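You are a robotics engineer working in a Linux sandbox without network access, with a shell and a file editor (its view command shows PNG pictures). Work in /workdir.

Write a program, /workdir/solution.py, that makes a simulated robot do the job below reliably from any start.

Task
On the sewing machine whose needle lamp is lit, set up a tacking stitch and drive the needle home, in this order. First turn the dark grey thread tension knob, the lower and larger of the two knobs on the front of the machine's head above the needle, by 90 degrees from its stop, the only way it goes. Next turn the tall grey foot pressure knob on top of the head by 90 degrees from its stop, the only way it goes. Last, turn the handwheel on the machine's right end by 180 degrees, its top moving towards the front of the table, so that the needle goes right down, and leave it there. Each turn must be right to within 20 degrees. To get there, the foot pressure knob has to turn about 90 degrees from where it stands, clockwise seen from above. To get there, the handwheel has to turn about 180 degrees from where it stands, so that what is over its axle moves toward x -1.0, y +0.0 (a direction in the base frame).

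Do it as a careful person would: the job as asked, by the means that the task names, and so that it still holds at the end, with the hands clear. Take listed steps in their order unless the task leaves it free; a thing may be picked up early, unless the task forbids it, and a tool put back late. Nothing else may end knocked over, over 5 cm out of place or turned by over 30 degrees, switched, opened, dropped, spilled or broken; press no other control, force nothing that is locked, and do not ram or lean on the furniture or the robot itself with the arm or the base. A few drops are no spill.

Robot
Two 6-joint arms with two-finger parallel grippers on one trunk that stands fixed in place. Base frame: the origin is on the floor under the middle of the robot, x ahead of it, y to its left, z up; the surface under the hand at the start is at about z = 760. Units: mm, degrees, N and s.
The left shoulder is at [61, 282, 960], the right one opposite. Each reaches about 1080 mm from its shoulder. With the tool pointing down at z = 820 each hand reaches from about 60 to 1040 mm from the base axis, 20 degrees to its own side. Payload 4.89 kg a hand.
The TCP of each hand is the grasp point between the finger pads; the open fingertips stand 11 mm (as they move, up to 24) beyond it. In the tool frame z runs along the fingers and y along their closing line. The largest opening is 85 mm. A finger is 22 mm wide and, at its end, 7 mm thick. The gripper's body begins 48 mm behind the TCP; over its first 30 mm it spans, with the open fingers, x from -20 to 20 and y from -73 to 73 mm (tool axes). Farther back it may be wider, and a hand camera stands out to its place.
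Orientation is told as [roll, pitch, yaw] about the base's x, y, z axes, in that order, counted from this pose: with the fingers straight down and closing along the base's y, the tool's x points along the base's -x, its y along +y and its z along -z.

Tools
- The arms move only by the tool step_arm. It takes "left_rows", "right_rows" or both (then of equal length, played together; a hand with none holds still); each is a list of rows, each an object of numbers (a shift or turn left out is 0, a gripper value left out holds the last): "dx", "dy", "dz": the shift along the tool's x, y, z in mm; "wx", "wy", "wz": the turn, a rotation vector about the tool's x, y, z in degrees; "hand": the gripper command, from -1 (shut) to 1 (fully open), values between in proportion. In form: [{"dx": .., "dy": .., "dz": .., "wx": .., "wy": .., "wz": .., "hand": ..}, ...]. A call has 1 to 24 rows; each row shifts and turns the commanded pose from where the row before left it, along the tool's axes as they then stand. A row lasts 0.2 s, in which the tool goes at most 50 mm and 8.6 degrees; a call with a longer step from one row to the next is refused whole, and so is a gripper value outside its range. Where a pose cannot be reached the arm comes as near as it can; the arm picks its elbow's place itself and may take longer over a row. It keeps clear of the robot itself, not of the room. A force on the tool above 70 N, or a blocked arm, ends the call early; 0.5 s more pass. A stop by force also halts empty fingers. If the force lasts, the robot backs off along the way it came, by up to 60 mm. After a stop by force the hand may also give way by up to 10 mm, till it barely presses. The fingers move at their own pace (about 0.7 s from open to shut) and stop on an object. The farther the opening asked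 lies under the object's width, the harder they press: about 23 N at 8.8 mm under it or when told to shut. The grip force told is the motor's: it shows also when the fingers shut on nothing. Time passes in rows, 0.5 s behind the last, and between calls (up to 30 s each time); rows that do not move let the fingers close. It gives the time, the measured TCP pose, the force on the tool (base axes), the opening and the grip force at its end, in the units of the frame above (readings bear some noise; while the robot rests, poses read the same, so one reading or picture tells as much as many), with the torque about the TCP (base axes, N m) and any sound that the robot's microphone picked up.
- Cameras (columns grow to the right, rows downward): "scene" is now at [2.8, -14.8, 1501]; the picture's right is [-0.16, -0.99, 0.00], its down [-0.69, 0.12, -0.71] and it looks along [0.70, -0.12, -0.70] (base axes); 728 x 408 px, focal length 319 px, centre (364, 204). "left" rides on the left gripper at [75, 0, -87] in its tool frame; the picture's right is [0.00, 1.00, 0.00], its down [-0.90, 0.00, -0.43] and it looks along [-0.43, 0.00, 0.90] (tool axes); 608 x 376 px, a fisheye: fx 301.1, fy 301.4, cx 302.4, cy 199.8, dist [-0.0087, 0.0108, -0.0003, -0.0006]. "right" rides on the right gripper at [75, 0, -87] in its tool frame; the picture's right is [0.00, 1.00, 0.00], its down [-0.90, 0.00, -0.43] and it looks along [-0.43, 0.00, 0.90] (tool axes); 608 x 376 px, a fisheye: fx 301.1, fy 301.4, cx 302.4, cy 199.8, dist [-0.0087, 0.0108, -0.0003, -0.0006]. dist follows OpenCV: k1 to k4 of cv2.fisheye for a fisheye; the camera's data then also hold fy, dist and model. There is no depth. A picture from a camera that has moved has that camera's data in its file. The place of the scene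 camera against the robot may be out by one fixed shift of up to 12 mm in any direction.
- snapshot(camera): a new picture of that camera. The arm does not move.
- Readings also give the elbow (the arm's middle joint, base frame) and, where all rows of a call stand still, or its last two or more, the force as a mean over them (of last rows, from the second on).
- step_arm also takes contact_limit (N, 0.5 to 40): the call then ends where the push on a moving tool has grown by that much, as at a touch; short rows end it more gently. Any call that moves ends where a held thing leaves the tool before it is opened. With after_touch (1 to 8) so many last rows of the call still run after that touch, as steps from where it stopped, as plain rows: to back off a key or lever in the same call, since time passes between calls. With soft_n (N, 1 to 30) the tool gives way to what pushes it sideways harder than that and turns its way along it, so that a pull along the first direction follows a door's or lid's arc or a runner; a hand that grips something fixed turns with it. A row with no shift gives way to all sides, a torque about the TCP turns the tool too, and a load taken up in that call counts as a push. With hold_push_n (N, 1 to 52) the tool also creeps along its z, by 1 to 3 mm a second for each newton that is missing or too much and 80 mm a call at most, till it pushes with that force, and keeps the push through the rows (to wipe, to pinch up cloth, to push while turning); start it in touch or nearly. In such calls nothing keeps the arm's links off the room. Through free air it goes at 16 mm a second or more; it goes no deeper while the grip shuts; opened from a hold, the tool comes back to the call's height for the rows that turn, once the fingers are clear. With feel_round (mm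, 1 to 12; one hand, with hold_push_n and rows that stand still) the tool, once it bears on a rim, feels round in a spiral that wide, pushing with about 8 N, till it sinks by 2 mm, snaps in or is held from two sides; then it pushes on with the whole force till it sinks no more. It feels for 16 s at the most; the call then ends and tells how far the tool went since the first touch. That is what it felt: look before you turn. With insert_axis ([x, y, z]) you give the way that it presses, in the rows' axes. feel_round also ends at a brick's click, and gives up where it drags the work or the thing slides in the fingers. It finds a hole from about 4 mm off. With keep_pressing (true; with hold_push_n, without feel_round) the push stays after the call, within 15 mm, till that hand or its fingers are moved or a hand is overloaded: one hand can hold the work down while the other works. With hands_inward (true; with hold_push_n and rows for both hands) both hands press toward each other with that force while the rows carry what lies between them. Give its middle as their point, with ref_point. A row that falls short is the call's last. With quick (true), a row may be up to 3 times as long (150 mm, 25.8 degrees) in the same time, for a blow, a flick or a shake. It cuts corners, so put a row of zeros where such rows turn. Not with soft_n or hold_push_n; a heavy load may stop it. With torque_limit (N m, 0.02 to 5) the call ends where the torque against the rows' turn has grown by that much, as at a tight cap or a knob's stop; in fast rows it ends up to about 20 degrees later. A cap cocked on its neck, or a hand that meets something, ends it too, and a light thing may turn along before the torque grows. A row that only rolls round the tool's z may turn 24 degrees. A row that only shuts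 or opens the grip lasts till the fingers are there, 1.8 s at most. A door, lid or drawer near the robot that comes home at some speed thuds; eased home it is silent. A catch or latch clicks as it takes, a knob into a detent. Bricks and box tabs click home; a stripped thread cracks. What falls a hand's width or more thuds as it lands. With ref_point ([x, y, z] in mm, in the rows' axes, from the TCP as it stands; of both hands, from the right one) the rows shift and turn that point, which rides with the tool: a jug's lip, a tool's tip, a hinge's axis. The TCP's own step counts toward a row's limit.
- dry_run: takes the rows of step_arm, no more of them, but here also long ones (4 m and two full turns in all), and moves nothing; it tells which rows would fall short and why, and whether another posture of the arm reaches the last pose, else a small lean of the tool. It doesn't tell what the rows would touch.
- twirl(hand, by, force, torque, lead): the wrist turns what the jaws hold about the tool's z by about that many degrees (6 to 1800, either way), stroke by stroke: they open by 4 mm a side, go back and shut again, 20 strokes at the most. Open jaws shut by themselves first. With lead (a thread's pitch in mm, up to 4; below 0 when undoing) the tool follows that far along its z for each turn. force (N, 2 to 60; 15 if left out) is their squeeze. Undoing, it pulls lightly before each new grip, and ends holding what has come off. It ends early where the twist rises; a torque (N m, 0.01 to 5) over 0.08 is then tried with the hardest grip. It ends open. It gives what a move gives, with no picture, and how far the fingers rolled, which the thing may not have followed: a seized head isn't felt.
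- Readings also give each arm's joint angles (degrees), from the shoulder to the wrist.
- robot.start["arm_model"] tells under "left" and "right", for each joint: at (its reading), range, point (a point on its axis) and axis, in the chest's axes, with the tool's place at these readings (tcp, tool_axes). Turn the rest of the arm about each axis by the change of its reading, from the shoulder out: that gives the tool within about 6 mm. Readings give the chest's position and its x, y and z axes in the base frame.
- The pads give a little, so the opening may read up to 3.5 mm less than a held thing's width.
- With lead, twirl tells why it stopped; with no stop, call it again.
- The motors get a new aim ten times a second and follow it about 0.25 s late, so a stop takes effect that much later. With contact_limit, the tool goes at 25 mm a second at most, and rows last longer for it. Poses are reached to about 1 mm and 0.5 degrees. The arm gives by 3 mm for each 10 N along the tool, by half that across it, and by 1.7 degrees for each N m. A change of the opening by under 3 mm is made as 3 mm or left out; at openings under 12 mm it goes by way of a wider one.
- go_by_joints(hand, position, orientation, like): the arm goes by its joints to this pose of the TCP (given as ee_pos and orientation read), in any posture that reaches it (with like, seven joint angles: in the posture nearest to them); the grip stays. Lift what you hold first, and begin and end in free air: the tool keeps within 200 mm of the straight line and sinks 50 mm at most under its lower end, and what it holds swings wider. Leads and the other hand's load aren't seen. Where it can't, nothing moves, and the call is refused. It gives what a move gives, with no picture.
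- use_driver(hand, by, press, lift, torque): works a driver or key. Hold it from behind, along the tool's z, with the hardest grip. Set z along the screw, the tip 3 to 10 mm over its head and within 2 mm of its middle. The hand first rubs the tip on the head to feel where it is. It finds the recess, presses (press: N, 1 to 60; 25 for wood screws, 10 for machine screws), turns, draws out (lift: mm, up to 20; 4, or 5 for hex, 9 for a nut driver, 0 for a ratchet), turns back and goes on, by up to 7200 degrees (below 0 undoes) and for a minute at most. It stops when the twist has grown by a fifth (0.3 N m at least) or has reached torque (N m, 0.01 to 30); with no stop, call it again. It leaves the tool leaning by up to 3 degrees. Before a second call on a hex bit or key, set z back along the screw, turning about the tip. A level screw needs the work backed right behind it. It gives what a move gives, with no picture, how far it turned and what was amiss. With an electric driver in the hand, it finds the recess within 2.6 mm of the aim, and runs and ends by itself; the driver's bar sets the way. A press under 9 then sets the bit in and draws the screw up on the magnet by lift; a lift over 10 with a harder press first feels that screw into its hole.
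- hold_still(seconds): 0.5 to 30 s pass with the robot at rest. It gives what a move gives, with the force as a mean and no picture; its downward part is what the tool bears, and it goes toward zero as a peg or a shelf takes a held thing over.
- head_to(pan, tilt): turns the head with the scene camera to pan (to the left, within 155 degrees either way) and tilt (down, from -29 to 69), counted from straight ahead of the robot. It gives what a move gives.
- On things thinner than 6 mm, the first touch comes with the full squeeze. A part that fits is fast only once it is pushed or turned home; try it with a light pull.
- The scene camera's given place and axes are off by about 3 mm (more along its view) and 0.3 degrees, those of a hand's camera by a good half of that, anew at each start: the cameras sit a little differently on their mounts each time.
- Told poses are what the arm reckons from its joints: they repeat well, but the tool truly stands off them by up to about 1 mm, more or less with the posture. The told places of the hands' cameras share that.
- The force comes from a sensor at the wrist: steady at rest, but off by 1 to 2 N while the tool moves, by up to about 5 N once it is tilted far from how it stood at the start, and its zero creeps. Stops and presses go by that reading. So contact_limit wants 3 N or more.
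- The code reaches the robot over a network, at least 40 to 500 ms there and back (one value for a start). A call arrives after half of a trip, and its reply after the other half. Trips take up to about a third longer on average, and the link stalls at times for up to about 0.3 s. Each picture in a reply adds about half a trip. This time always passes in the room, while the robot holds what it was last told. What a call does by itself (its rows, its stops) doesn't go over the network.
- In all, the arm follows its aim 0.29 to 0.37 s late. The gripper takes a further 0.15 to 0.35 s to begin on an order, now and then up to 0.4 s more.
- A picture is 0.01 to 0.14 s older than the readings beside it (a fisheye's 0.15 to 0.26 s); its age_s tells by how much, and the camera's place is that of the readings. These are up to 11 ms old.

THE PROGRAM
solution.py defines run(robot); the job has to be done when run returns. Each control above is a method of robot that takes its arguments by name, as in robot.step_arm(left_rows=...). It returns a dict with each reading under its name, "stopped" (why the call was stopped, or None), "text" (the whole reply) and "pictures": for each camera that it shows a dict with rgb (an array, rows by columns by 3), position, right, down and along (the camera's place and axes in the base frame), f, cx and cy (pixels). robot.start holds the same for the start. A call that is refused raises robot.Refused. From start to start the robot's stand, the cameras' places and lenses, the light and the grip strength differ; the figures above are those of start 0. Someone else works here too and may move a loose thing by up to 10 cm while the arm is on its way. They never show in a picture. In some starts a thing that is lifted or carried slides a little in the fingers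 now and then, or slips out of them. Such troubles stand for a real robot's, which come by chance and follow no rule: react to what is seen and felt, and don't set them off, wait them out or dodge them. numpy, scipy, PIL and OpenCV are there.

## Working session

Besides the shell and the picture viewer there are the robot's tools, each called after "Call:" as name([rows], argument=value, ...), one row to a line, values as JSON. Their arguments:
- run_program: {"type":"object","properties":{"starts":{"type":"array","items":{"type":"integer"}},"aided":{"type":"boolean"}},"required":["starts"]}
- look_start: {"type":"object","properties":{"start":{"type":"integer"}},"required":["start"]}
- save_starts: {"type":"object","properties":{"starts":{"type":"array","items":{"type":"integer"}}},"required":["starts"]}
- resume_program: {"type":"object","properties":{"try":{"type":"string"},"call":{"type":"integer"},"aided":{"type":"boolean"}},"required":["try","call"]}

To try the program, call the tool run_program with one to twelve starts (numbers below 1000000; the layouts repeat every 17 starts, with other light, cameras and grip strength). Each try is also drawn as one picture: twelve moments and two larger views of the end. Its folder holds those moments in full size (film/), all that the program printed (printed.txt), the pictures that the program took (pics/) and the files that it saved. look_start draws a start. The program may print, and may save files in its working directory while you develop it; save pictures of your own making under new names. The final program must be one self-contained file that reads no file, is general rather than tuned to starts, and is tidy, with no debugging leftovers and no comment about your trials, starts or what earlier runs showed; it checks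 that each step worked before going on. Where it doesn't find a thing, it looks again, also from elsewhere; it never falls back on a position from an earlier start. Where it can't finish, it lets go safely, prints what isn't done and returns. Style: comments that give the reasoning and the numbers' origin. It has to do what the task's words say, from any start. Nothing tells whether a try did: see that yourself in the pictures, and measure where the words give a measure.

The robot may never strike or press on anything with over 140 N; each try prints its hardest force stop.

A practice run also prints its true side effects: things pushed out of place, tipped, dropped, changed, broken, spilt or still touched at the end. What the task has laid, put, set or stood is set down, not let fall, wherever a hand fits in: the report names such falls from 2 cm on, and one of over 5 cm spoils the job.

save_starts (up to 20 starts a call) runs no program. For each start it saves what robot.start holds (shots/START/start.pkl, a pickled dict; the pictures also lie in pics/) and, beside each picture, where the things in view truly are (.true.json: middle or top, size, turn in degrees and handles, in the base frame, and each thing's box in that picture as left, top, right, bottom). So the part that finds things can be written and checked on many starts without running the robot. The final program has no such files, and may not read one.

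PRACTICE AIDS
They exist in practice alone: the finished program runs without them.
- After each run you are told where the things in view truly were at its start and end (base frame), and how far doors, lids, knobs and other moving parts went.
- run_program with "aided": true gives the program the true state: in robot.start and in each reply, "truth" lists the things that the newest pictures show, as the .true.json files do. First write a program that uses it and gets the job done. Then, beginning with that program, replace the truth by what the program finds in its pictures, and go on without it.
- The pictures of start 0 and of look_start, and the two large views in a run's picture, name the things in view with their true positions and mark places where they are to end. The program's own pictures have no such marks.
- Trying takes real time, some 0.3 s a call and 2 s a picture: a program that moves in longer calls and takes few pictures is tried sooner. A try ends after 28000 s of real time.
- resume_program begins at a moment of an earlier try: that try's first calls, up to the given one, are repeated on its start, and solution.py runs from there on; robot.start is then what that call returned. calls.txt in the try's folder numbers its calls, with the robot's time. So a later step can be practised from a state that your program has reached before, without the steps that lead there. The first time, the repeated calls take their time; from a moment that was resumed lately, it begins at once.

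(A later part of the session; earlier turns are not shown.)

Call:
run_program(starts=[4,5,6,7,8,10])

```text
start 4: the program ran to its end; ended at 213 s after 95 calls; force stops 0; side effects: none; picture: runs/010_start4/film.png
truly, at the start (base frame, mm): thread tension knob middle [556.0, 253.0, 845.0], turned to 0.0 degrees (shut 0.0, open 180.0); foot pressure knob middle [636.0, 288.0, 997.0], turned to 0.0 degrees (shut 0.0, open 180.0); handwheel middle [615.0, -142.0, 910.0], turned to 0.0 degrees (shut 0.0, open 360.0); pre-tension knob middle [561.0, 214.0, 948.0], turned to 90.0 degrees (shut 0.0, open 180.0); bobbin winder latch middle [619.0, -30.0, 993.0], turned to 0.0 degrees (shut 0.0, open 26.0); power switch middle [551.0, -58.0, 936.0], turned to 14.0 degrees (shut -14.0, open 14.0); winder spindle middle [615.0, 0.0, 985.0], turned to 0.0 degrees (shut 0.0, open 360.0); sew button middle [551.0, 5.0, 936.0], slid to -0.0 (shut 0.0, open 3.0)
truly, at the end (base frame, mm): thread tension knob middle [556.0, 253.0, 845.0], turned to 89.9 degrees (shut 0.0, open 180.0); foot pressure knob middle [636.0, 288.0, 997.0], turned to 90.7 degrees (shut 0.0, open 180.0); handwheel middle [615.0, -142.0, 910.0], turned to 179.5 degrees (shut 0.0, open 360.0); pre-tension knob middle [561.0, 214.0, 948.0], turned to 90.0 degrees (shut 0.0, open 180.0); power switch middle [551.0, -58.0, 936.0], turned to 14.0 degrees (shut -14.0, open 14.0); bobbin winder latch middle [619.0, -30.0, 993.0], turned to 0.0 degrees (shut 0.0, open 26.0); winder spindle middle [615.0, 0.0, 985.0], turned to 0.0 degrees (shut 0.0, open 360.0); sew button middle [551.0, 5.0, 936.0], slid to -0.0 (shut 0.0, open 3.0); feather trim middle [538.0, -320.0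, 761.0], its own corners [[520.0, -191.0, 761.0], [520.0, -449.0, 761.0], [550.0, -451.0, 761.0], [550.0, -189.0, 761.0]], 100% lying open; thread cone middle [840.0, -115.0, 1077.0], turned -90.0 degrees; stitch length dial middle [553.0, -30.0, 858.0], turned to 0.0 degrees (shut -90.0, open 90.0); reverse lever middle [531.0, -50.0, 816.0], turned to -0.0 degrees (shut 0.0, open 24.0); empty bobbin middle [694.0, -220.0, 768.0], turned -90.0 degrees; bobbin middle [724.0, -254.0, 768.0], turned -90.0 degrees; bobbin tray middle [710.0, -220.0, 767.0], turned -90.0 degrees; feather trim middle [531.0, 281.0, 762.0], its own corners [[406.0, 266.0, 761.0], [651.0, 269.0, 763.0], [647.0, 298.0, 762.0], [408.0, 296.0, 761.0]], 100% lying open
truly, parts that move: thread tension knob turns from 0 (shut) to 180 (open) degrees: 0 at the start, 0 to 89.9 on the way, 89.9 at the end; foot pressure knob turns from 0 (shut) to 180 (open) degrees: 0 at the start, 0 to 90.7 on the way, 90.7 at the end; handwheel turns from 0 (shut) to 360 (open) degrees: 0 at the start, 0 to 179.5 on the way, 179.5 at the end; pre-tension knob turns from 0 (shut) to 180 (open) degrees: 90 at the start, 90 to 90 on the way, 90 at the end; bobbin winder latch turns from 0 (shut) to 26 (open) degrees: 0 at the start, 0 to 0 on the way, 0 at the end; power switch turns from -14 (shut) to 14 (open) degrees: 14 at the start, 14 to 14 on the way, 14 at the end; winder spindle turns from 0 (shut) to 360 (open) degrees: 0 at the start, 0 to 0 on the way, 0 at the end; sew button slides from 0 (shut) to 3 (open) mm: -0 at the start, -0 to -0 on the way, -0 at the end
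3 -60.06376432183802
   LOOK handwheel [ 614.8 -150.3  910.6] [0.59, 0.61]
handwheel: -59 degrees
     play 135.8 11 None [4]  row 7 (right hand): the force on the tool changed by as muc [615.2, -173.6, 910.9] [-0.7, -3.6, 0.4] [-0.08, -0.13, -0.16] 58.3 0.4
     play 137.2 3 None [15, True]  [614.8, -172.8, 911.3] [-1.5, -12.9, 0.3] [-0.01, -0.1, -0.01] 59.5 2.7
     play 139.1 5 None [15, True]  [614.5, -172.6, 911.2] [-2.6, -14.1, 2.0] [0.08, -0.07, 0.26] 60.5 3.8
   stroke -24.10071779089691 -78.11689517869064
     play 142.0 5 None [15, True]  [614.4, -172.5, 911.3] [-2.6, -16.2, 2.8] [0.0, -0.07, 0.29] 60.5 3.9
   stroke -23.999730485627722 -101.71055569274542
     play 144.4 5 None [15, True]  row 4 (right hand): the held thing left the tool; the comma [614.3, -173.2, 910.9] [0.3, -5.5, -1.4] [-0.09, -0.16, 0.03] 58.3 0.1
   stroke -7.5977397574495535 -108.78236079545769
   LOOK handwheel [ 614.9 -150.5  910.4] [0.59, 0.6]
handwheel: -114 degrees
     play 162.5 10 None [4]  row 7 (right hand): the force on the tool changed by as muc [615.3, -173.6, 910.1] [-0.8, -4.0, -0.2] [-0.06, -0.12, -0.09] 58.3 0.2
     play 164.0 3 None [15, True]  [614.7, -172.6, 910.7] [-2.3, -12.8, 1.2] [0.01, -0.06, -0.02] 60.0 3.8
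     play 165.8 5 None [15, True]  [615.0, -172.6, 910.5] [-2.4, -14.8, 1.0] [-0.09, -0.06, 0.36] 60.5 3.3
   stroke -21.80011166354011 -140.02242500312082
     play 168.8 5 None [15, True]  [615.1, -172.7, 910.6] [-3.2, -15.0, 0.1] [-0.05, -0.07, 0.23] 60.0 3.3
   stroke -21.89992647798312 -161.7917325996646
     play 171.4 5 None [15, True]  row 4 (right hand): the held thing left the tool; the comma [615.0, -173.1, 910.5] [0.9, -6.2, -1.4] [-0.16, -0.16, -0.02] 58.3 0.3
   stroke -9.199913588310924 -171.6573486953435
   LOOK handwheel [ 614.8 -150.2  910.4] [0.58, 0.6]
handwheel: -168 degrees
     play 189.5 11 None [4]  row 6 (right hand): the force on the tool changed by as muc [614.8, -173.8, 910.6] [0.3, -4.8, 0.7] [-0.1, -0.1, -0.06] 58.1 0.0
     play 191.0 3 None [15, True]  [614.5, -172.4, 910.4] [-2.7, -12.5, -1.0] [-0.06, -0.13, 0.18] 60.0 3.2
     play 192.5 3 None [15, True]  [614.9, -172.4, 910.5] [-3.1, -14.7, -0.6] [-0.07, -0.05, 0.27] 60.5 4.0
   stroke -12.496627866847009 -182.71719465461655
     play 194.8 5 None []  row 3 (right hand): the held thing left the tool; the comma [614.4, -181.9, 910.5] [-0.6, -3.2, 0.3] [-0.11, -0.11, -0.07] 58.3 0.0
   LOOK handwheel [ 614.8 -150.2  910.5] [0.58, 0.6]
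handwheel: -179 degrees

start 5: the program ran to its end; ended at 191 s after 84 calls; force stops 0; side effects: none; picture: runs/010_start5/film.png
truly, at the start (base frame, mm): thread tension knob middle [656.0, 253.0, 845.0], turned to 0.0 degrees (shut 0.0, open 180.0); foot pressure knob middle [736.0, 288.0, 997.0], turned to 0.0 degrees (shut 0.0, open 180.0); handwheel middle [715.0, -142.0, 910.0], turned to 0.0 degrees (shut 0.0, open 360.0); pre-tension knob middle [661.0, 214.0, 948.0], turned to 90.0 degrees (shut 0.0, open 180.0); power switch middle [651.0, -58.0, 936.0], turned to 14.0 degrees (shut -14.0, open 14.0); needle lamp button middle [652.0, -24.0, 936.0], slid to -0.0 (shut 0.0, open 3.0); sew button middle [651.0, 5.0, 936.0], slid to -0.0 (shut 0.0, open 3.0); winder spindle middle [715.0, 0.0, 985.0], turned to 0.0 degrees (shut 0.0, open 360.0); bobbin winder latch middle [719.0, -31.0, 993.0], turned to 0.0 degrees (shut 0.0, open 26.0)
truly, at the end (base frame, mm): thread tension knob middle [656.0, 253.0, 845.0], turned to 89.9 degrees (shut 0.0, open 180.0); foot pressure knob middle [736.0, 288.0, 997.0], turned to 90.9 degrees (shut 0.0, open 180.0); handwheel middle [715.0, -142.0, 910.0], turned to 53.6 degrees (shut 0.0, open 360.0); pre-tension knob middle [661.0, 214.0, 948.0], turned to 90.0 degrees (shut 0.0, open 180.0); power switch middle [651.0, -58.0, 936.0], turned to 14.0 degrees (shut -14.0, open 14.0); bobbin winder latch middle [719.0, -31.0, 993.0], turned to 0.0 degrees (shut 0.0, open 26.0); winder spindle middle [715.0, 0.0, 985.0], turned to 0.0 degrees (shut 0.0, open 360.0); sew button middle [651.0, 5.0, 936.0], slid to -0.0 (shut 0.0, open 3.0); feather trim middle [638.0, -320.0, 761.0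], its own corners [[620.0, -191.0, 761.0], [620.0, -449.0, 761.0], [650.0, -451.0, 761.0], [650.0, -189.0, 761.0]], 100% lying open; stitch length dial middle [653.0, -30.0, 858.0], turned to 0.0 degrees (shut -90.0, open 90.0); thread cone middle [940.0, -115.0, 1077.0], turned -90.0 degrees; reverse lever middle [631.0, -50.0, 816.0], turned to -0.0 degrees (shut 0.0, open 24.0); bobbin middle [824.0, -254.0, 768.0], turned -90.0 degrees; bobbin tray middle [810.0, -220.0, 767.0], turned -90.0 degrees; feather trim middle [631.0, 281.0, 762.0], its own corners [[506.0, 266.0, 761.0], [751.0, 269.0, 763.0], [747.0, 298.0, 762.0], [508.0, 296.0, 761.0]], 100% lying open; bobbin middle [827.0, -190.0, 768.0], turned -90.0 degrees
truly, parts that move: thread tension knob turns from 0 (shut) to 180 (open) degrees: 0 at the start, 0 to 89.9 on the way, 89.9 at the end; foot pressure knob turns from 0 (shut) to 180 (open) degrees: 0 at the start, 0 to 90.9 on the way, 90.9 at the end; handwheel turns from 0 (shut) to 360 (open) degrees: 0 at the start, -0.2 to 53.6 on the way, 53.6 at the end; pre-tension knob turns from 0 (shut) to 180 (open) degrees: 90 at the start, 90 to 90 on the way, 90 at the end; power switch turns from -14 (shut) to 14 (open) degrees: 14 at the start, 14 to 14 on the way, 14 at the end; needle lamp button slides from 0 (shut) to 3 (open) mm: -0 at the start, -0 to -0 on the way, -0 at the end; sew button slides from 0 (shut) to 3 (open) mm: -0 at the start, -0 to -0 on the way, -0 at the end; winder spindle turns from 0 (shut) to 360 (open) degrees: 0 at the start, 0 to 0 on the way, 0 at the end
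, 910.1] [-1.5, -2.0, 0.7] [-0.11, -0.16, -0.34] 58.3 0.2
     play 103.0 10 None [4]  row 10 (right hand): the force on the tool changed by as mu [713.5, -173.1, 910.4] [-0.9, -3.0, -0.3] [-0.04, -0.15, -0.3] 58.1 0.1
     play 105.1 3 None [15, True]  [713.6, -171.4, 910.8] [-1.9, -11.9, 3.4] [0.09, -0.21, -0.26] 61.6 2.7
     play 105.9 6 None [15, True]  row 1 (right hand): the held thing left the tool; the comma [713.8, -172.8, 910.7] [-1.6, -2.0, 0.6] [-0.1, -0.14, -0.35] 58.3 0.1
   stroke 0.20052293691292722 -0.5944984979873932
   LOOK handwheel [ 713.8 -156.3  910.5] [0.62, 0.62]
handwheel: -1 degrees
     play 121.9 1 58 []  [712.9, -187.2, 910.5] [-1.4, -2.2, 0.1] [-0.03, -0.17, -0.34] 58.3 0.1
     play 124.5 10 None [4]  row 10 (right hand): the force on the tool changed by as mu [713.5, -173.0, 910.8] [-1.6, -2.4, 0.4] [-0.12, -0.16, -0.35] 58.3 0.1
     play 126.5 3 None [15, True]  [713.6, -172.8, 910.9] [-3.5, -18.5, 2.1] [0.11, -0.19, -0.09] 57.6 8.5
     play 128.1 6 None [15, True]  row 5 (right hand): the held thing left the tool; the comma [713.5, -173.2, 911.2] [-1.5, -1.6, 0.7] [-0.14, -0.12, -0.35] 58.1 0.1
   stroke -14.798845813438328 -17.714094347147807
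   LOOK handwheel [ 713.9 -156.2  910.4] [0.62, 0.62]
handwheel: -18 degrees
     play 143.6 1 58 []  [712.8, -186.3, 910.8] [-1.2, -1.5, 0.4] [-0.08, -0.17, -0.31] 58.1 0.1
     play 146.2 10 None [4]  row 10 (right hand): the force on the tool changed by as mu [713.9, -173.1, 911.0] [-1.2, -2.5, -0.1] [-0.05, -0.16, -0.36] 58.1 0.1
     play 148.1 3 None [15, True]  [713.7, -172.0, 911.5] [-2.5, -12.2, 2.5] [0.17, -0.13, -0.21] 59.6 2.4
     play 149.3 5 None [15, True]  row 3 (right hand): the held thing left the tool; the comma [713.1, -172.8, 911.7] [-0.7, -4.3, -0.5] [-0.04, -0.16, -0.23] 57.6 0.2
   stroke -6.600161383532881 -25.925802410017045
   LOOK handwheel [ 714.  -155.8  910.2] [0.62, 0.63]
handwheel: -30 degrees
     play 167.6 10 None [4]  row 10 (right hand): the force on the tool changed by as mu [713.1, -173.1, 909.9] [-1.0, -4.1, -0.6] [0.0, -0.16, -0.27] 58.1 0.1
     play 169.9 3 None [15, True]  [713.2, -173.4, 909.9] [-1.9, -15.7, 0.4] [-0.07, -0.14, -0.11] 56.1 3.5
     play 171.8 5 None [15, True]  row 5 (right hand): the held thing left the tool; the comma [712.6, -173.6, 910.4] [-2.7, -3.6, -0.7] [-0.07, -0.22, -0.31] 54.3 0.1
   stroke -22.500698225826444 -48.885579409093474
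   LOOK handwheel [ 713.7 -156.6  910. ] [0.62, 0.63]
handwheel: -54 degrees

start 6: the program ran to its end; ended at 202 s after 86 calls; force stops 0; side effects: none; picture: runs/010_start6/film.png
truly, at the start (base frame, mm): thread tension knob middle [656.0, 253.0, 845.0], turned to 0.0 degrees (shut 0.0, open 180.0); foot pressure knob middle [736.0, 288.0, 997.0], turned to 0.0 degrees (shut 0.0, open 180.0); handwheel middle [715.0, -142.0, 910.0], turned to 0.0 degrees (shut 0.0, open 360.0); pre-tension knob middle [661.0, 214.0, 948.0], turned to 90.0 degrees (shut 0.0, open 180.0); power switch middle [651.0, -58.0, 936.0], turned to 14.0 degrees (shut -14.0, open 14.0)
truly, at the end (base frame, mm): thread tension knob middle [656.0, 253.0, 845.0], turned to 90.2 degrees (shut 0.0, open 180.0); foot pressure knob middle [736.0, 288.0, 997.0], turned to 90.3 degrees (shut 0.0, open 180.0); handwheel middle [715.0, -142.0, 910.0], turned to 87.8 degrees (shut 0.0, open 360.0); pre-tension knob middle [661.0, 214.0, 948.0], turned to 90.0 degrees (shut 0.0, open 180.0); power switch middle [651.0, -58.0, 936.0], turned to 14.0 degrees (shut -14.0, open 14.0); bobbin winder latch middle [719.0, -31.0, 993.0], turned to 0.0 degrees (shut 0.0, open 26.0); winder spindle middle [715.0, 0.0, 985.0], turned to 0.0 degrees (shut 0.0, open 360.0); sew button middle [651.0, 5.0, 936.0], slid to -0.0 (shut 0.0, open 3.0); feather trim middle [638.0, -320.0, 761.0], its own corners [[620.0, -191.0, 761.0], [620.0, -449.0, 761.0], [650.0, -451.0, 761.0], [650.0, -189.0, 761.0]], 100% lying open; stitch length dial middle [653.0, -30.0, 858.0], turned to 0.0 degrees (shut -90.0, open 90.0); thread cone middle [940.0, -115.0, 1077.0], turned -90.0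 degrees; reverse lever middle [631.0, -50.0, 816.0], turned to -0.0 degrees (shut 0.0, open 24.0); bobbin middle [824.0, -254.0, 768.0], turned -90.0 degrees; bobbin tray middle [810.0, -220.0, 767.0], turned -90.0 degrees; feather trim middle [631.0, 281.0, 762.0], its own corners [[506.0, 266.0, 761.0], [751.0, 269.0, 763.0], [747.0, 298.0, 762.0], [508.0, 296.0, 761.0]], 100% lying open; bobbin middle [827.0, -190.0, 768.0], turned -90.0 degrees
truly, parts that move: thread tension knob turns from 0 (shut) to 180 (open) degrees: 0 at the start, 0 to 90.2 on the way, 90.2 at the end; foot pressure knob turns from 0 (shut) to 180 (open) degrees: 0 at the start, 0 to 90.3 on the way, 90.3 at the end; handwheel turns from 0 (shut) to 360 (open) degrees: 0 at the start, 0 to 87.8 on the way, 87.8 at the end; pre-tension knob turns from 0 (shut) to 180 (open) degrees: 90 at the start, 90 to 90 on the way, 90 at the end; power switch turns from -14 (shut) to 14 (open) degrees: 14 at the start, 14 to 14 on the way, 14 at the end; bobbin winder latch turns from 0 (shut) to 26 (open) degrees: 0 at the start, 0 to 0 on the way, 0 at the end; winder spindle turns from 0 (shut) to 360 (open) degrees: 0 at the start, 0 to 0 on the way, 0 at the end; sew button slides from 0 (shut) to 3 (open) mm: -0 at the start, -0 to -0 on the way, -0 at the end
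el [ 717.  -153.3  910.8] [0.62, 0.62]
     play 105.0 1 58 []  [715.6, -183.6, 910.8] [6.9, 0.2, -1.3] [0.09, -0.07, 0.97] 58.0 0.2
     play 107.5 10 None [4]  row 9 (right hand): the force on the tool changed by as muc [717.3, -173.0, 910.3] [7.1, 0.0, -1.5] [0.11, -0.06, 0.94] 58.4 0.1
     play 109.7 3 None [15, True]  [717.5, -171.8, 911.4] [5.2, -13.9, 1.1] [0.37, -0.03, 1.13] 60.8 4.1
     play 112.4 6 None [15, True]  row 6 (right hand): the held thing left the tool; the comma [716.7, -173.9, 912.8] [7.3, 0.5, -1.1] [0.06, -0.08, 0.98] 56.4 0.0
   stroke -30.098327952428974 -31.297970527754927
   LOOK handwheel [ 716.9 -153.3  910.6] [0.62, 0.63]
handwheel: -30 degrees
     play 131.3 11 None [4]  row 10 (right hand): the force on the tool changed by as mu [715.7, -173.3, 910.6] [7.1, -0.2, -1.5] [0.13, -0.05, 0.91] 58.0 0.1
     play 133.3 3 None [15, True]  [715.7, -173.4, 911.4] [3.2, -16.2, -0.8] [0.1, -0.03, 1.14] 56.0 9.2
     play 136.2 6 None [15, True]  [716.2, -172.2, 911.8] [3.9, -14.6, 0.8] [0.27, -0.01, 1.31] 60.8 4.2
   stroke -29.800288368930392 -55.709802581399444
     play 138.8 6 None [15, True]  row 4 (right hand): the held thing left the tool; the comma [715.4, -174.3, 912.9] [7.4, 0.0, -1.6] [0.15, -0.06, 0.98] 52.8 0.1
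   stroke -9.794441877713611 -63.6960742554442
   LOOK handwheel [ 717.  -153.4  910.9] [0.63, 0.63]
handwheel: -71 degrees
     play 157.2 11 None [4]  row 9 (right hand): the force on the tool changed by as muc [716.8, -173.5, 910.5] [7.3, 0.3, -1.2] [0.13, -0.06, 1.02] 58.4 0.6
     play 158.6 3 None [15, True]  [716.6, -172.3, 911.2] [4.5, -14.1, -0.6] [0.2, -0.05, 1.21] 60.8 5.4
     play 160.1 5 None [15, True]  row 4 (right hand): the held thing left the tool; the comma [716.0, -173.9, 912.1] [6.4, 0.8, -1.7] [0.15, -0.05, 0.85] 54.8 0.0
   stroke -11.998941308189893 -73.8815518073594
   LOOK handwheel [ 717.  -153.4  910.8] [0.63, 0.62]
handwheel: -84 degrees
     play 178.8 10 None [4]  row 9 (right hand): the force on the tool changed by as muc [717.2, -173.2, 910.9] [7.2, -0.6, -1.6] [0.07, -0.06, 0.91] 58.4 0.0
     play 180.9 3 None [15, True]  [716.6, -171.9, 911.7] [4.2, -14.7, 2.7] [0.25, -0.03, 1.27] 61.2 5.3
     play 181.9 5 None [15, True]  row 2 (right hand): the held thing left the tool; the comma [715.7, -172.8, 912.2] [7.2, -1.2, -2.7] [0.11, -0.1, 0.96] 58.4 0.0
   stroke -0.5988185355582368 -86.32558844809233
   LOOK handwheel [ 716.9 -153.3  910.7] [0.63, 0.63]
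handwheel: -88 degrees

start 7: the program ran to its end; ended at 182 s after 84 calls; force stops 0; side effects: none; picture: runs/010_start7/film.png
truly, at the start (base frame, mm): thread tension knob middle [556.0, 253.0, 845.0], turned to 0.0 degrees (shut 0.0, open 180.0); foot pressure knob middle [636.0, 288.0, 997.0], turned to 0.0 degrees (shut 0.0, open 180.0); handwheel middle [615.0, -142.0, 910.0], turned to 0.0 degrees (shut 0.0, open 360.0); pre-tension knob middle [561.0, 214.0, 948.0], turned to 90.0 degrees (shut 0.0, open 180.0); winder spindle middle [615.0, 0.0, 985.0], turned to 0.0 degrees (shut 0.0, open 360.0); bobbin winder latch middle [619.0, -30.0, 993.0], turned to 0.0 degrees (shut 0.0, open 26.0); sew button middle [551.0, 5.0, 936.0], slid to -0.0 (shut 0.0, open 3.0); power switch middle [551.0, -58.0, 936.0], turned to 14.0 degrees (shut -14.0, open 14.0)
truly, at the end (base frame, mm): thread tension knob middle [556.0, 253.0, 845.0], turned to 89.9 degrees (shut 0.0, open 180.0); foot pressure knob middle [636.0, 288.0, 997.0], turned to 91.4 degrees (shut 0.0, open 180.0); handwheel middle [615.0, -142.0, 910.0], turned to 174.9 degrees (shut 0.0, open 360.0); pre-tension knob middle [561.0, 214.0, 948.0], turned to 90.0 degrees (shut 0.0, open 180.0); power switch middle [551.0, -58.0, 936.0], turned to 14.0 degrees (shut -14.0, open 14.0); bobbin winder latch middle [619.0, -30.0, 993.0], turned to 0.0 degrees (shut 0.0, open 26.0); winder spindle middle [615.0, 0.0, 985.0], turned to 0.0 degrees (shut 0.0, open 360.0); sew button middle [551.0, 5.0, 936.0], slid to -0.0 (shut 0.0, open 3.0); feather trim middle [538.0, -320.0, 761.0], its own corners [[520.0, -191.0, 761.0], [520.0, -449.0, 761.0], [550.0, -451.0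, 761.0], [550.0, -189.0, 761.0]], 100% lying open; stitch length dial middle [553.0, -30.0, 858.0], turned to 0.0 degrees (shut -90.0, open 90.0); thread cone middle [840.0, -115.0, 1077.0], turned -90.0 degrees; reverse lever middle [531.0, -50.0, 816.0], turned to -0.0 degrees (shut 0.0, open 24.0); bobbin middle [724.0, -254.0, 768.0], turned -90.0 degrees; feather trim middle [531.0, 281.0, 762.0], its own corners [[406.0, 266.0, 761.0], [651.0, 270.0, 763.0], [647.0, 298.0, 762.0], [408.0, 296.0, 761.0]], 100% lying open; bobbin tray middle [710.0, -220.0, 767.0], turned -90.0 degrees; bobbin middle [727.0, -190.0, 768.0], turned -90.0 degrees
truly, parts that move: thread tension knob turns from 0 (shut) to 180 (open) degrees: 0 at the start, 0 to 89.9 on the way, 89.9 at the end; foot pressure knob turns from 0 (shut) to 180 (open) degrees: 0 at the start, 0 to 91.4 on the way, 91.4 at the end; handwheel turns from 0 (shut) to 360 (open) degrees: 0 at the start, 0 to 175.1 on the way, 174.9 at the end; pre-tension knob turns from 0 (shut) to 180 (open) degrees: 90 at the start, 90 to 90 on the way, 90 at the end; winder spindle turns from 0 (shut) to 360 (open) degrees: 0 at the start, 0 to 0 on the way, 0 at the end; bobbin winder latch turns from 0 (shut) to 26 (open) degrees: 0 at the start, 0 to 0 on the way, 0 at the end; sew button slides from 0 (shut) to 3 (open) mm: -0 at the start, -0 to -0 on the way, -0 at the end; power switch turns from -14 (shut) to 14 (open) degrees: 14 at the start, 14 to 14 on the way, 14 at the end
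4] [0.61, 0.61]
     play 101.3 1 58 []  [611.2, -182.4, 910.3] [-2.9, 2.3, -1.9] [0.27, -0.06, -0.39] 58.0 0.1
     play 103.4 10 None [4]  row 8 (right hand): the force on the tool changed by as muc [612.6, -173.4, 910.0] [-3.0, 1.2, -1.7] [0.25, -0.06, -0.4] 58.3 0.4
     play 105.7 3 None [15, True]  [612.6, -173.6, 910.0] [-5.3, -17.9, -1.8] [0.14, 0.03, -0.19] 56.7 6.1
     play 107.6 6 None [15, True]  [612.1, -173.0, 911.0] [-5.2, -15.7, -0.5] [0.27, 0.01, -0.22] 56.4 5.4
   stroke -30.100067810188836 -30.154959100358685
     play 110.5 6 None [15, True]  [611.8, -172.7, 910.3] [-7.4, -16.0, -1.8] [0.22, 0.01, -0.04] 56.7 6.2
   stroke -29.89904825585484 -59.64139598676004
     play 113.2 6 None [15, True]  row 6 (right hand): the held thing left the tool; the comma [611.8, -173.6, 910.1] [-1.8, -0.3, -3.7] [0.28, -0.07, -0.35] 54.9 0.1
   stroke -22.50706777828678 -80.09033270764974
   LOOK handwheel [ 613.  -151.6  910.5] [0.61, 0.62]
handwheel: -80 degrees
     play 130.2 10 None [4]  row 7 (right hand): the force on the tool changed by as muc [613.0, -174.0, 910.9] [-3.5, 1.3, -1.8] [0.25, -0.05, -0.42] 58.0 0.0
     play 132.2 3 None [15, True]  [612.1, -173.4, 911.7] [-6.6, -16.3, 0.9] [0.62, 0.0, 0.02] 56.1 6.0
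     play 133.4 5 None [15, True]  row 3 (right hand): the held thing left the tool; the comma [612.1, -173.7, 911.4] [-3.3, -0.4, -3.6] [0.31, -0.06, -0.36] 55.2 0.1
   stroke -5.695281324444391 -85.0083092642139
   LOOK handwheel [ 613.2 -152.1  910.2] [0.61, 0.62]
handwheel: -86 degrees
     play 151.3 11 None [4]  row 8 (right hand): the force on the tool changed by as muc [612.3, -173.9, 910.7] [-3.0, 1.6, -1.5] [0.25, -0.04, -0.39] 58.3 0.4
     play 153.3 3 None [15, True]  [611.5, -173.3, 911.7] [-7.0, -16.8, 0.9] [0.64, 0.01, 0.19] 56.7 6.0
     play 155.8 5 None [15, True]  [611.5, -172.4, 910.8] [-6.6, -12.0, 1.0] [0.35, 0.03, 0.09] 60.1 5.7
   stroke -23.40309651940446 -107.07392750774628
     play 158.5 5 None [15, True]  [611.3, -172.2, 910.0] [-8.3, -14.6, -1.7] [0.29, 0.02, 0.23] 60.5 6.4
   stroke -23.395289672948053 -127.55232497560243
     play 161.8 5 None [15, True]  [610.8, -173.1, 910.5] [-9.2, -17.7, -1.5] [0.2, 0.02, 0.32] 56.7 6.8
   stroke -23.100017304051164 -145.60950705398008
     play 165.4 5 None [15, True]  [611.8, -173.5, 910.1] [-6.8, -13.9, -5.1] [-0.08, -0.07, 0.09] 56.7 5.7
   stroke -23.6932495182033 -169.24865578212854
   LOOK handwheel [ 612.9 -151.7  910.4] [0.6, 0.63]
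handwheel: -175 degrees

start 8: the program ran to its end; ended at 149 s after 65 calls; force stops 0; side effects: none; picture: runs/010_start8/film.png
truly, at the start (base frame, mm): thread tension knob middle [656.0, 253.0, 845.0], turned to 0.0 degrees (shut 0.0, open 180.0); foot pressure knob middle [736.0, 288.0, 997.0], turned to 0.0 degrees (shut 0.0, open 180.0); handwheel middle [715.0, -142.0, 910.0], turned to 0.0 degrees (shut 0.0, open 360.0)
truly, at the end (base frame, mm): thread tension knob middle [656.0, 253.0, 845.0], turned to 90.0 degrees (shut 0.0, open 180.0); foot pressure knob middle [736.0, 288.0, 997.0], turned to 90.8 degrees (shut 0.0, open 180.0); handwheel middle [715.0, -142.0, 910.0], turned to 177.5 degrees (shut 0.0, open 360.0); pre-tension knob middle [661.0, 214.0, 948.0], turned to 90.0 degrees (shut 0.0, open 180.0); power switch middle [651.0, -58.0, 936.0], turned to 14.0 degrees (shut -14.0, open 14.0); bobbin winder latch middle [719.0, -31.0, 993.0], turned to 0.0 degrees (shut 0.0, open 26.0); winder spindle middle [715.0, 0.0, 985.0], turned to 0.0 degrees (shut 0.0, open 360.0); sew button middle [651.0, 5.0, 936.0], slid to -0.0 (shut 0.0, open 3.0); feather trim middle [638.0, -320.0, 761.0], its own corners [[620.0, -191.0, 761.0], [620.0, -449.0, 761.0], [650.0, -451.0, 761.0], [650.0, -189.0, 761.0]], 100% lying open; thread cone middle [940.0, -115.0, 1077.0], turned -90.0 degrees; stitch length dial middle [653.0, -30.0, 858.0], turned to 0.0 degrees (shut -90.0, open 90.0); reverse lever middle [631.0, -50.0, 816.0], turned to -0.0 degrees (shut 0.0, open 24.0); empty bobbin middle [794.0, -220.0, 768.0], turned -90.0 degrees; bobbin middle [824.0, -254.0, 768.0], turned -90.0 degrees; bobbin tray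 middle [810.0, -220.0, 767.0], turned -90.0 degrees; feather trim middle [631.0, 281.0, 762.0], its own corners [[506.0, 266.0, 761.0], [751.0, 269.0, 763.0], [747.0, 298.0, 762.0], [508.0, 296.0, 761.0]], 100% lying open
truly, parts that move: thread tension knob turns from 0 (shut) to 180 (open) degrees: 0 at the start, 0 to 90 on the way, 90 at the end; foot pressure knob turns from 0 (shut) to 180 (open) degrees: 0 at the start, 0 to 90.8 on the way, 90.8 at the end; handwheel turns from 0 (shut) to 360 (open) degrees: 0 at the start, 0 to 177.5 on the way, 177.5 at the end; power switch turns from -14 (shut) to 14 (open) degrees: 14 at the start, 14 to 14 on the way, 14 at the end; bobbin winder latch turns from 0 (shut) to 26 (open) degrees: 0 at the start, 0 to 0 on the way, 0 at the end; winder spindle turns from 0 (shut) to 360 (open) degrees: 0 at the start, 0 to 0 on the way, 0 at the end; sew button slides from 0 (shut) to 3 (open) mm: -0 at the start, -0 to -0 on the way, -0 at the end; stitch length dial turns from -90 (shut) to 90 (open) degrees: 0 at the start, 0 to 0 on the way, 0 at the end
ay 33.0 1 0 []  [636.3, 252.8, 844.3] [4.0, 0.1, 0.2] [-0.1, 0.21, -0.1] 23.5 30.0
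     play 38.4 23 None [0.15]  [636.1, 254.0, 844.4] [0.9, 4.5, 1.0] [-0.11, 0.28, -0.27] 23.5 29.3
     play 40.8 1 44 []  [636.0, 254.0, 844.4] [3.2, 0.5, 0.5] [-0.09, 0.09, -0.09] 44.5 0.1
   LOOK thread tension knob [648.6 252.9 844.7] [0.73, 0.69]
thread tension knob: 88 degrees
   LOOK foot pressure knob [ 738.8  287.  1025.5] [0.83, 0.88]
     play 78.2 7 None [6]  [738.5, 286.4, 1032.6] [-0.1, 0.1, 0.9] [-0.01, 0.0, 0.0] 38.5 0.2
     play 79.9 1 0 []  [736.7, 288.6, 1033.1] [-6.6, 5.7, 0.6] [-0.01, -0.16, -0.01] 17.2 30.0
     play 85.4 23 None [0.15]  [736.9, 287.5, 1032.9] [-5.3, 3.5, -0.3] [0.07, -0.01, 0.01] 17.2 29.6
     play 87.3 1 38 []  [736.8, 287.5, 1033.0] [-0.1, 0.0, -0.1] [0.0, 0.0, 0.0] 38.0 0.0
foot pressure knob: 90 degrees
   LOOK handwheel [ 714.  -153.1  910.3] [0.63, 0.63]
     play 107.5 1 58 []  [713.2, -183.7, 910.4] [0.6, 0.5, -0.2] [0.03, 0.07, 0.0] 58.0 0.1
     play 109.9 10 None [4]  row 8 (right hand): the force on the tool changed by as muc [713.4, -173.0, 910.2] [0.4, -1.0, -0.1] [0.03, 0.08, 0.04] 58.5 0.5
     play 112.2 3 None [15, True]  [713.8, -173.2, 909.7] [-2.3, -17.1, -0.2] [0.08, 0.06, 0.22] 56.0 5.1
     play 114.4 6 None [15, True]  [713.9, -173.3, 909.7] [-0.9, -14.2, -0.8] [0.12, 0.13, 0.25] 56.0 4.6
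   stroke -29.90019089613658 -31.275042755208446
     play 117.5 6 None [15, True]  [713.5, -172.9, 909.8] [0.0, -15.6, 0.0] [0.04, 0.13, 0.31] 56.8 6.0
   stroke -29.79971699895313 -61.12181233329737
     play 120.6 6 None [15, True]  [713.6, -173.2, 909.5] [-1.6, -14.3, -0.5] [-0.06, 0.14, 0.32] 56.5 4.9
   stroke -30.15162338568938 -90.9239395464887
     play 123.9 6 None [15, True]  [713.7, -173.2, 909.3] [-2.3, -16.9, -0.3] [0.0, 0.14, 0.27] 56.5 5.3
   stroke -29.74843785060589 -120.0615028015435
     play 127.2 6 None [15, True]  [714.1, -173.5, 909.4] [1.0, -14.5, -0.3] [-0.09, 0.13, 0.27] 56.0 3.9
   stroke -30.000081593674075 -149.52672888435424
     play 130.3 6 None [15, True]  [714.7, -173.5, 909.7] [1.2, -14.1, -0.2] [0.06, 0.12, 0.11] 56.0 3.7
   stroke -29.89993371630693 -179.58580928621407
     play 132.8 5 None []  row 4 (right hand): the held thing left the tool; the comma [713.3, -187.6, 909.6] [1.3, 0.8, -0.6] [0.1, 0.09, 0.1] 58.5 0.1
     play 135.4 1 58 []  [712.6, -212.6, 910.8] [0.9, 0.7, -0.7] [0.1, 0.08, 0.05] 58.5 0.0
   LOOK handwheel [ 714.  -152.8  910.6] [0.62, 0.63]
handwheel: -178 degrees

start 10: the program ran to its end; ended at 157 s after 65 calls; force stops 0; side effects: none; picture: runs/010_start10/film.png
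truly, at the start (base frame, mm): thread tension knob middle [556.0, 253.0, 845.0], turned to 0.0 degrees (shut 0.0, open 180.0); foot pressure knob middle [636.0, 288.0, 997.0], turned to 0.0 degrees (shut 0.0, open 180.0); handwheel middle [615.0, -142.0, 910.0], turned to 0.0 degrees (shut 0.0, open 360.0); bobbin winder latch middle [619.0, -30.0, 993.0], turned to 0.0 degrees (shut 0.0, open 26.0); power switch middle [551.0, -58.0, 936.0], turned to 14.0 degrees (shut -14.0, open 14.0); winder spindle middle [615.0, 0.0, 985.0], turned to 0.0 degrees (shut 0.0, open 360.0); needle lamp button middle [552.0, -24.0, 936.0], slid to -0.0 (shut 0.0, open 3.0); sew button middle [551.0, 5.0, 936.0], slid to -0.0 (shut 0.0, open 3.0); pre-tension knob middle [561.0, 214.0, 948.0], turned to 90.0 degrees (shut 0.0, open 180.0); stitch length dial middle [553.0, -30.0, 858.0], turned to 0.0 degrees (shut -90.0, open 90.0)
truly, at the end (base frame, mm): thread tension knob middle [556.0, 253.0, 845.0], turned to 89.9 degrees (shut 0.0, open 180.0); foot pressure knob middle [636.0, 288.0, 997.0], turned to 91.1 degrees (shut 0.0, open 180.0); handwheel middle [615.0, -142.0, 910.0], turned to 181.0 degrees (shut 0.0, open 360.0); pre-tension knob middle [561.0, 214.0, 948.0], turned to 90.0 degrees (shut 0.0, open 180.0); power switch middle [551.0, -58.0, 936.0], turned to 14.0 degrees (shut -14.0, open 14.0); bobbin winder latch middle [619.0, -30.0, 993.0], turned to 0.0 degrees (shut 0.0, open 26.0); winder spindle middle [615.0, 0.0, 985.0], turned to 0.0 degrees (shut 0.0, open 360.0); sew button middle [551.0, 5.0, 936.0], slid to -0.0 (shut 0.0, open 3.0); feather trim middle [538.0, -320.0, 761.0], its own corners [[520.0, -191.0, 761.0], [520.0, -449.0, 761.0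], [550.0, -451.0, 761.0], [550.0, -189.0, 761.0]], 100% lying open; thread cone middle [840.0, -115.0, 1077.0], turned -90.0 degrees; stitch length dial middle [553.0, -30.0, 858.0], turned to 0.0 degrees (shut -90.0, open 90.0); reverse lever middle [531.0, -50.0, 816.0], turned to -0.0 degrees (shut 0.0, open 24.0); empty bobbin middle [694.0, -220.0, 768.0], turned -90.0 degrees; bobbin middle [724.0, -254.0, 768.0], turned -90.0 degrees; bobbin tray middle [710.0, -220.0, 767.0], turned -90.0 degrees; feather trim middle [531.0, 281.0, 762.0], its own corners [[406.0, 266.0, 761.0], [651.0, 270.0, 763.0], [647.0, 298.0, 762.0], [408.0, 296.0, 761.0]], 100% lying open
truly, parts that move: thread tension knob turns from 0 (shut) to 180 (open) degrees: 0 at the start, 0 to 89.9 on the way, 89.9 at the end; foot pressure knob turns from 0 (shut) to 180 (open) degrees: 0 at the start, 0 to 91.1 on the way, 91.1 at the end; handwheel turns from 0 (shut) to 360 (open) degrees: 0 at the start, 0 to 181.1 on the way, 181 at the end; bobbin winder latch turns from 0 (shut) to 26 (open) degrees: 0 at the start, 0 to 0 on the way, 0 at the end; power switch turns from -14 (shut) to 14 (open) degrees: 14 at the start, 14 to 14 on the way, 14 at the end; winder spindle turns from 0 (shut) to 360 (open) degrees: 0 at the start, 0 to 0 on the way, 0 at the end; needle lamp button slides from 0 (shut) to 3 (open) mm: -0 at the start, -0 to -0 on the way, -0 at the end; sew button slides from 0 (shut) to 3 (open) mm: -0 at the start, -0 to -0 on the way, -0 at the end
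.7, 252.7, 844.3] [2.8, -3.1, 1.5] [-0.07, 0.23, 0.27] 23.1 42.9
     play 41.2 23 None [0.15]  [535.4, 253.7, 844.4] [-3.7, -0.9, 3.2] [-0.08, 0.1, 0.14] 23.1 43.0
     play 43.0 1 44 []  [535.9, 253.4, 845.0] [1.0, -1.8, 2.3] [-0.06, 0.32, 0.25] 44.0 0.0
   LOOK thread tension knob [547.9 253.2 844.9] [0.7, 0.65]
thread tension knob: 91 degrees
   LOOK foot pressure knob [ 637.2  287.8 1026.3] [0.82, 0.88]
     play 82.9 7 None [6]  [637.2, 287.8, 1032.9] [0.4, -0.4, 0.4] [0.07, 0.07, 0.0] 38.1 0.1
     play 84.7 1 0 []  [636.0, 289.2, 1033.2] [-3.5, 3.2, 3.5] [0.18, 0.35, 0.01] 17.2 42.8
     play 90.5 23 None [0.15]  [636.2, 288.0, 1033.3] [-2.0, 1.0, 1.3] [-0.02, 0.29, 0.01] 17.2 42.8
     play 92.1 1 38 []  [637.2, 287.2, 1033.2] [0.5, 0.5, 0.6] [-0.1, 0.09, 0.01] 38.1 0.0
foot pressure knob: 90 degrees
   LOOK handwheel [ 616.2 -153.3  910.2] [0.61, 0.61]
     play 113.7 1 58 []  [615.9, -183.7, 910.4] [-0.6, 2.4, 4.2] [-0.55, -0.02, -0.12] 58.0 0.0
     play 116.3 10 None [4]  row 9 (right hand): the force on the tool changed by as muc [616.4, -172.8, 910.6] [-1.1, 1.8, 3.5] [-0.5, -0.01, -0.16] 58.5 0.0
     play 118.6 3 None [15, True]  [616.6, -172.8, 910.9] [-2.4, -18.9, 4.4] [-0.51, 0.0, 0.14] 57.6 7.5
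     play 120.8 6 None [15, True]  [616.1, -172.8, 911.4] [-2.2, -15.1, 7.3] [-0.32, 0.01, 0.14] 57.1 7.4
   stroke -30.10051163395559 -31.471573853565673
     play 124.2 6 None [15, True]  [615.3, -173.0, 911.9] [-4.2, -15.4, 11.9] [-0.38, 0.03, 0.27] 57.1 7.6
   stroke -29.597157158325686 -61.08943001883135
     play 127.6 6 None [15, True]  [614.5, -172.9, 911.4] [-7.5, -16.6, 7.4] [-0.54, 0.02, 0.42] 57.1 6.9
   stroke -30.20357496874371 -92.64409156592662
     play 131.0 6 None [15, True]  [613.9, -172.6, 910.7] [-10.8, -14.8, 7.4] [-0.62, 0.03, 0.36] 57.1 7.3
   stroke -29.995680711050902 -123.23985590044268
     play 134.5 6 None [15, True]  [613.9, -172.6, 910.2] [-8.3, -14.7, 4.4] [-0.71, 0.01, 0.31] 57.1 7.3
   stroke -29.799826546731328 -151.89812369977787
     play 137.9 6 None [15, True]  [614.2, -172.9, 909.6] [-7.8, -16.6, 4.5] [-0.66, 0.03, 0.24] 56.8 6.3
   stroke -29.999992314282608 -182.53471451841472
     play 140.4 5 None []  row 3 (right hand): the held thing left the tool; the comma [615.8, -181.6, 909.9] [-0.8, 2.8, 4.3] [-0.54, -0.03, -0.12] 58.8 0.0
     play 143.4 1 58 []  [614.8, -213.3, 910.0] [-1.1, 3.0, 4.4] [-0.58, -0.02, -0.17] 58.8 0.2
   LOOK handwheel [ 616.2 -153.2  910.3] [0.6, 0.61]
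handwheel: -181 degrees
```

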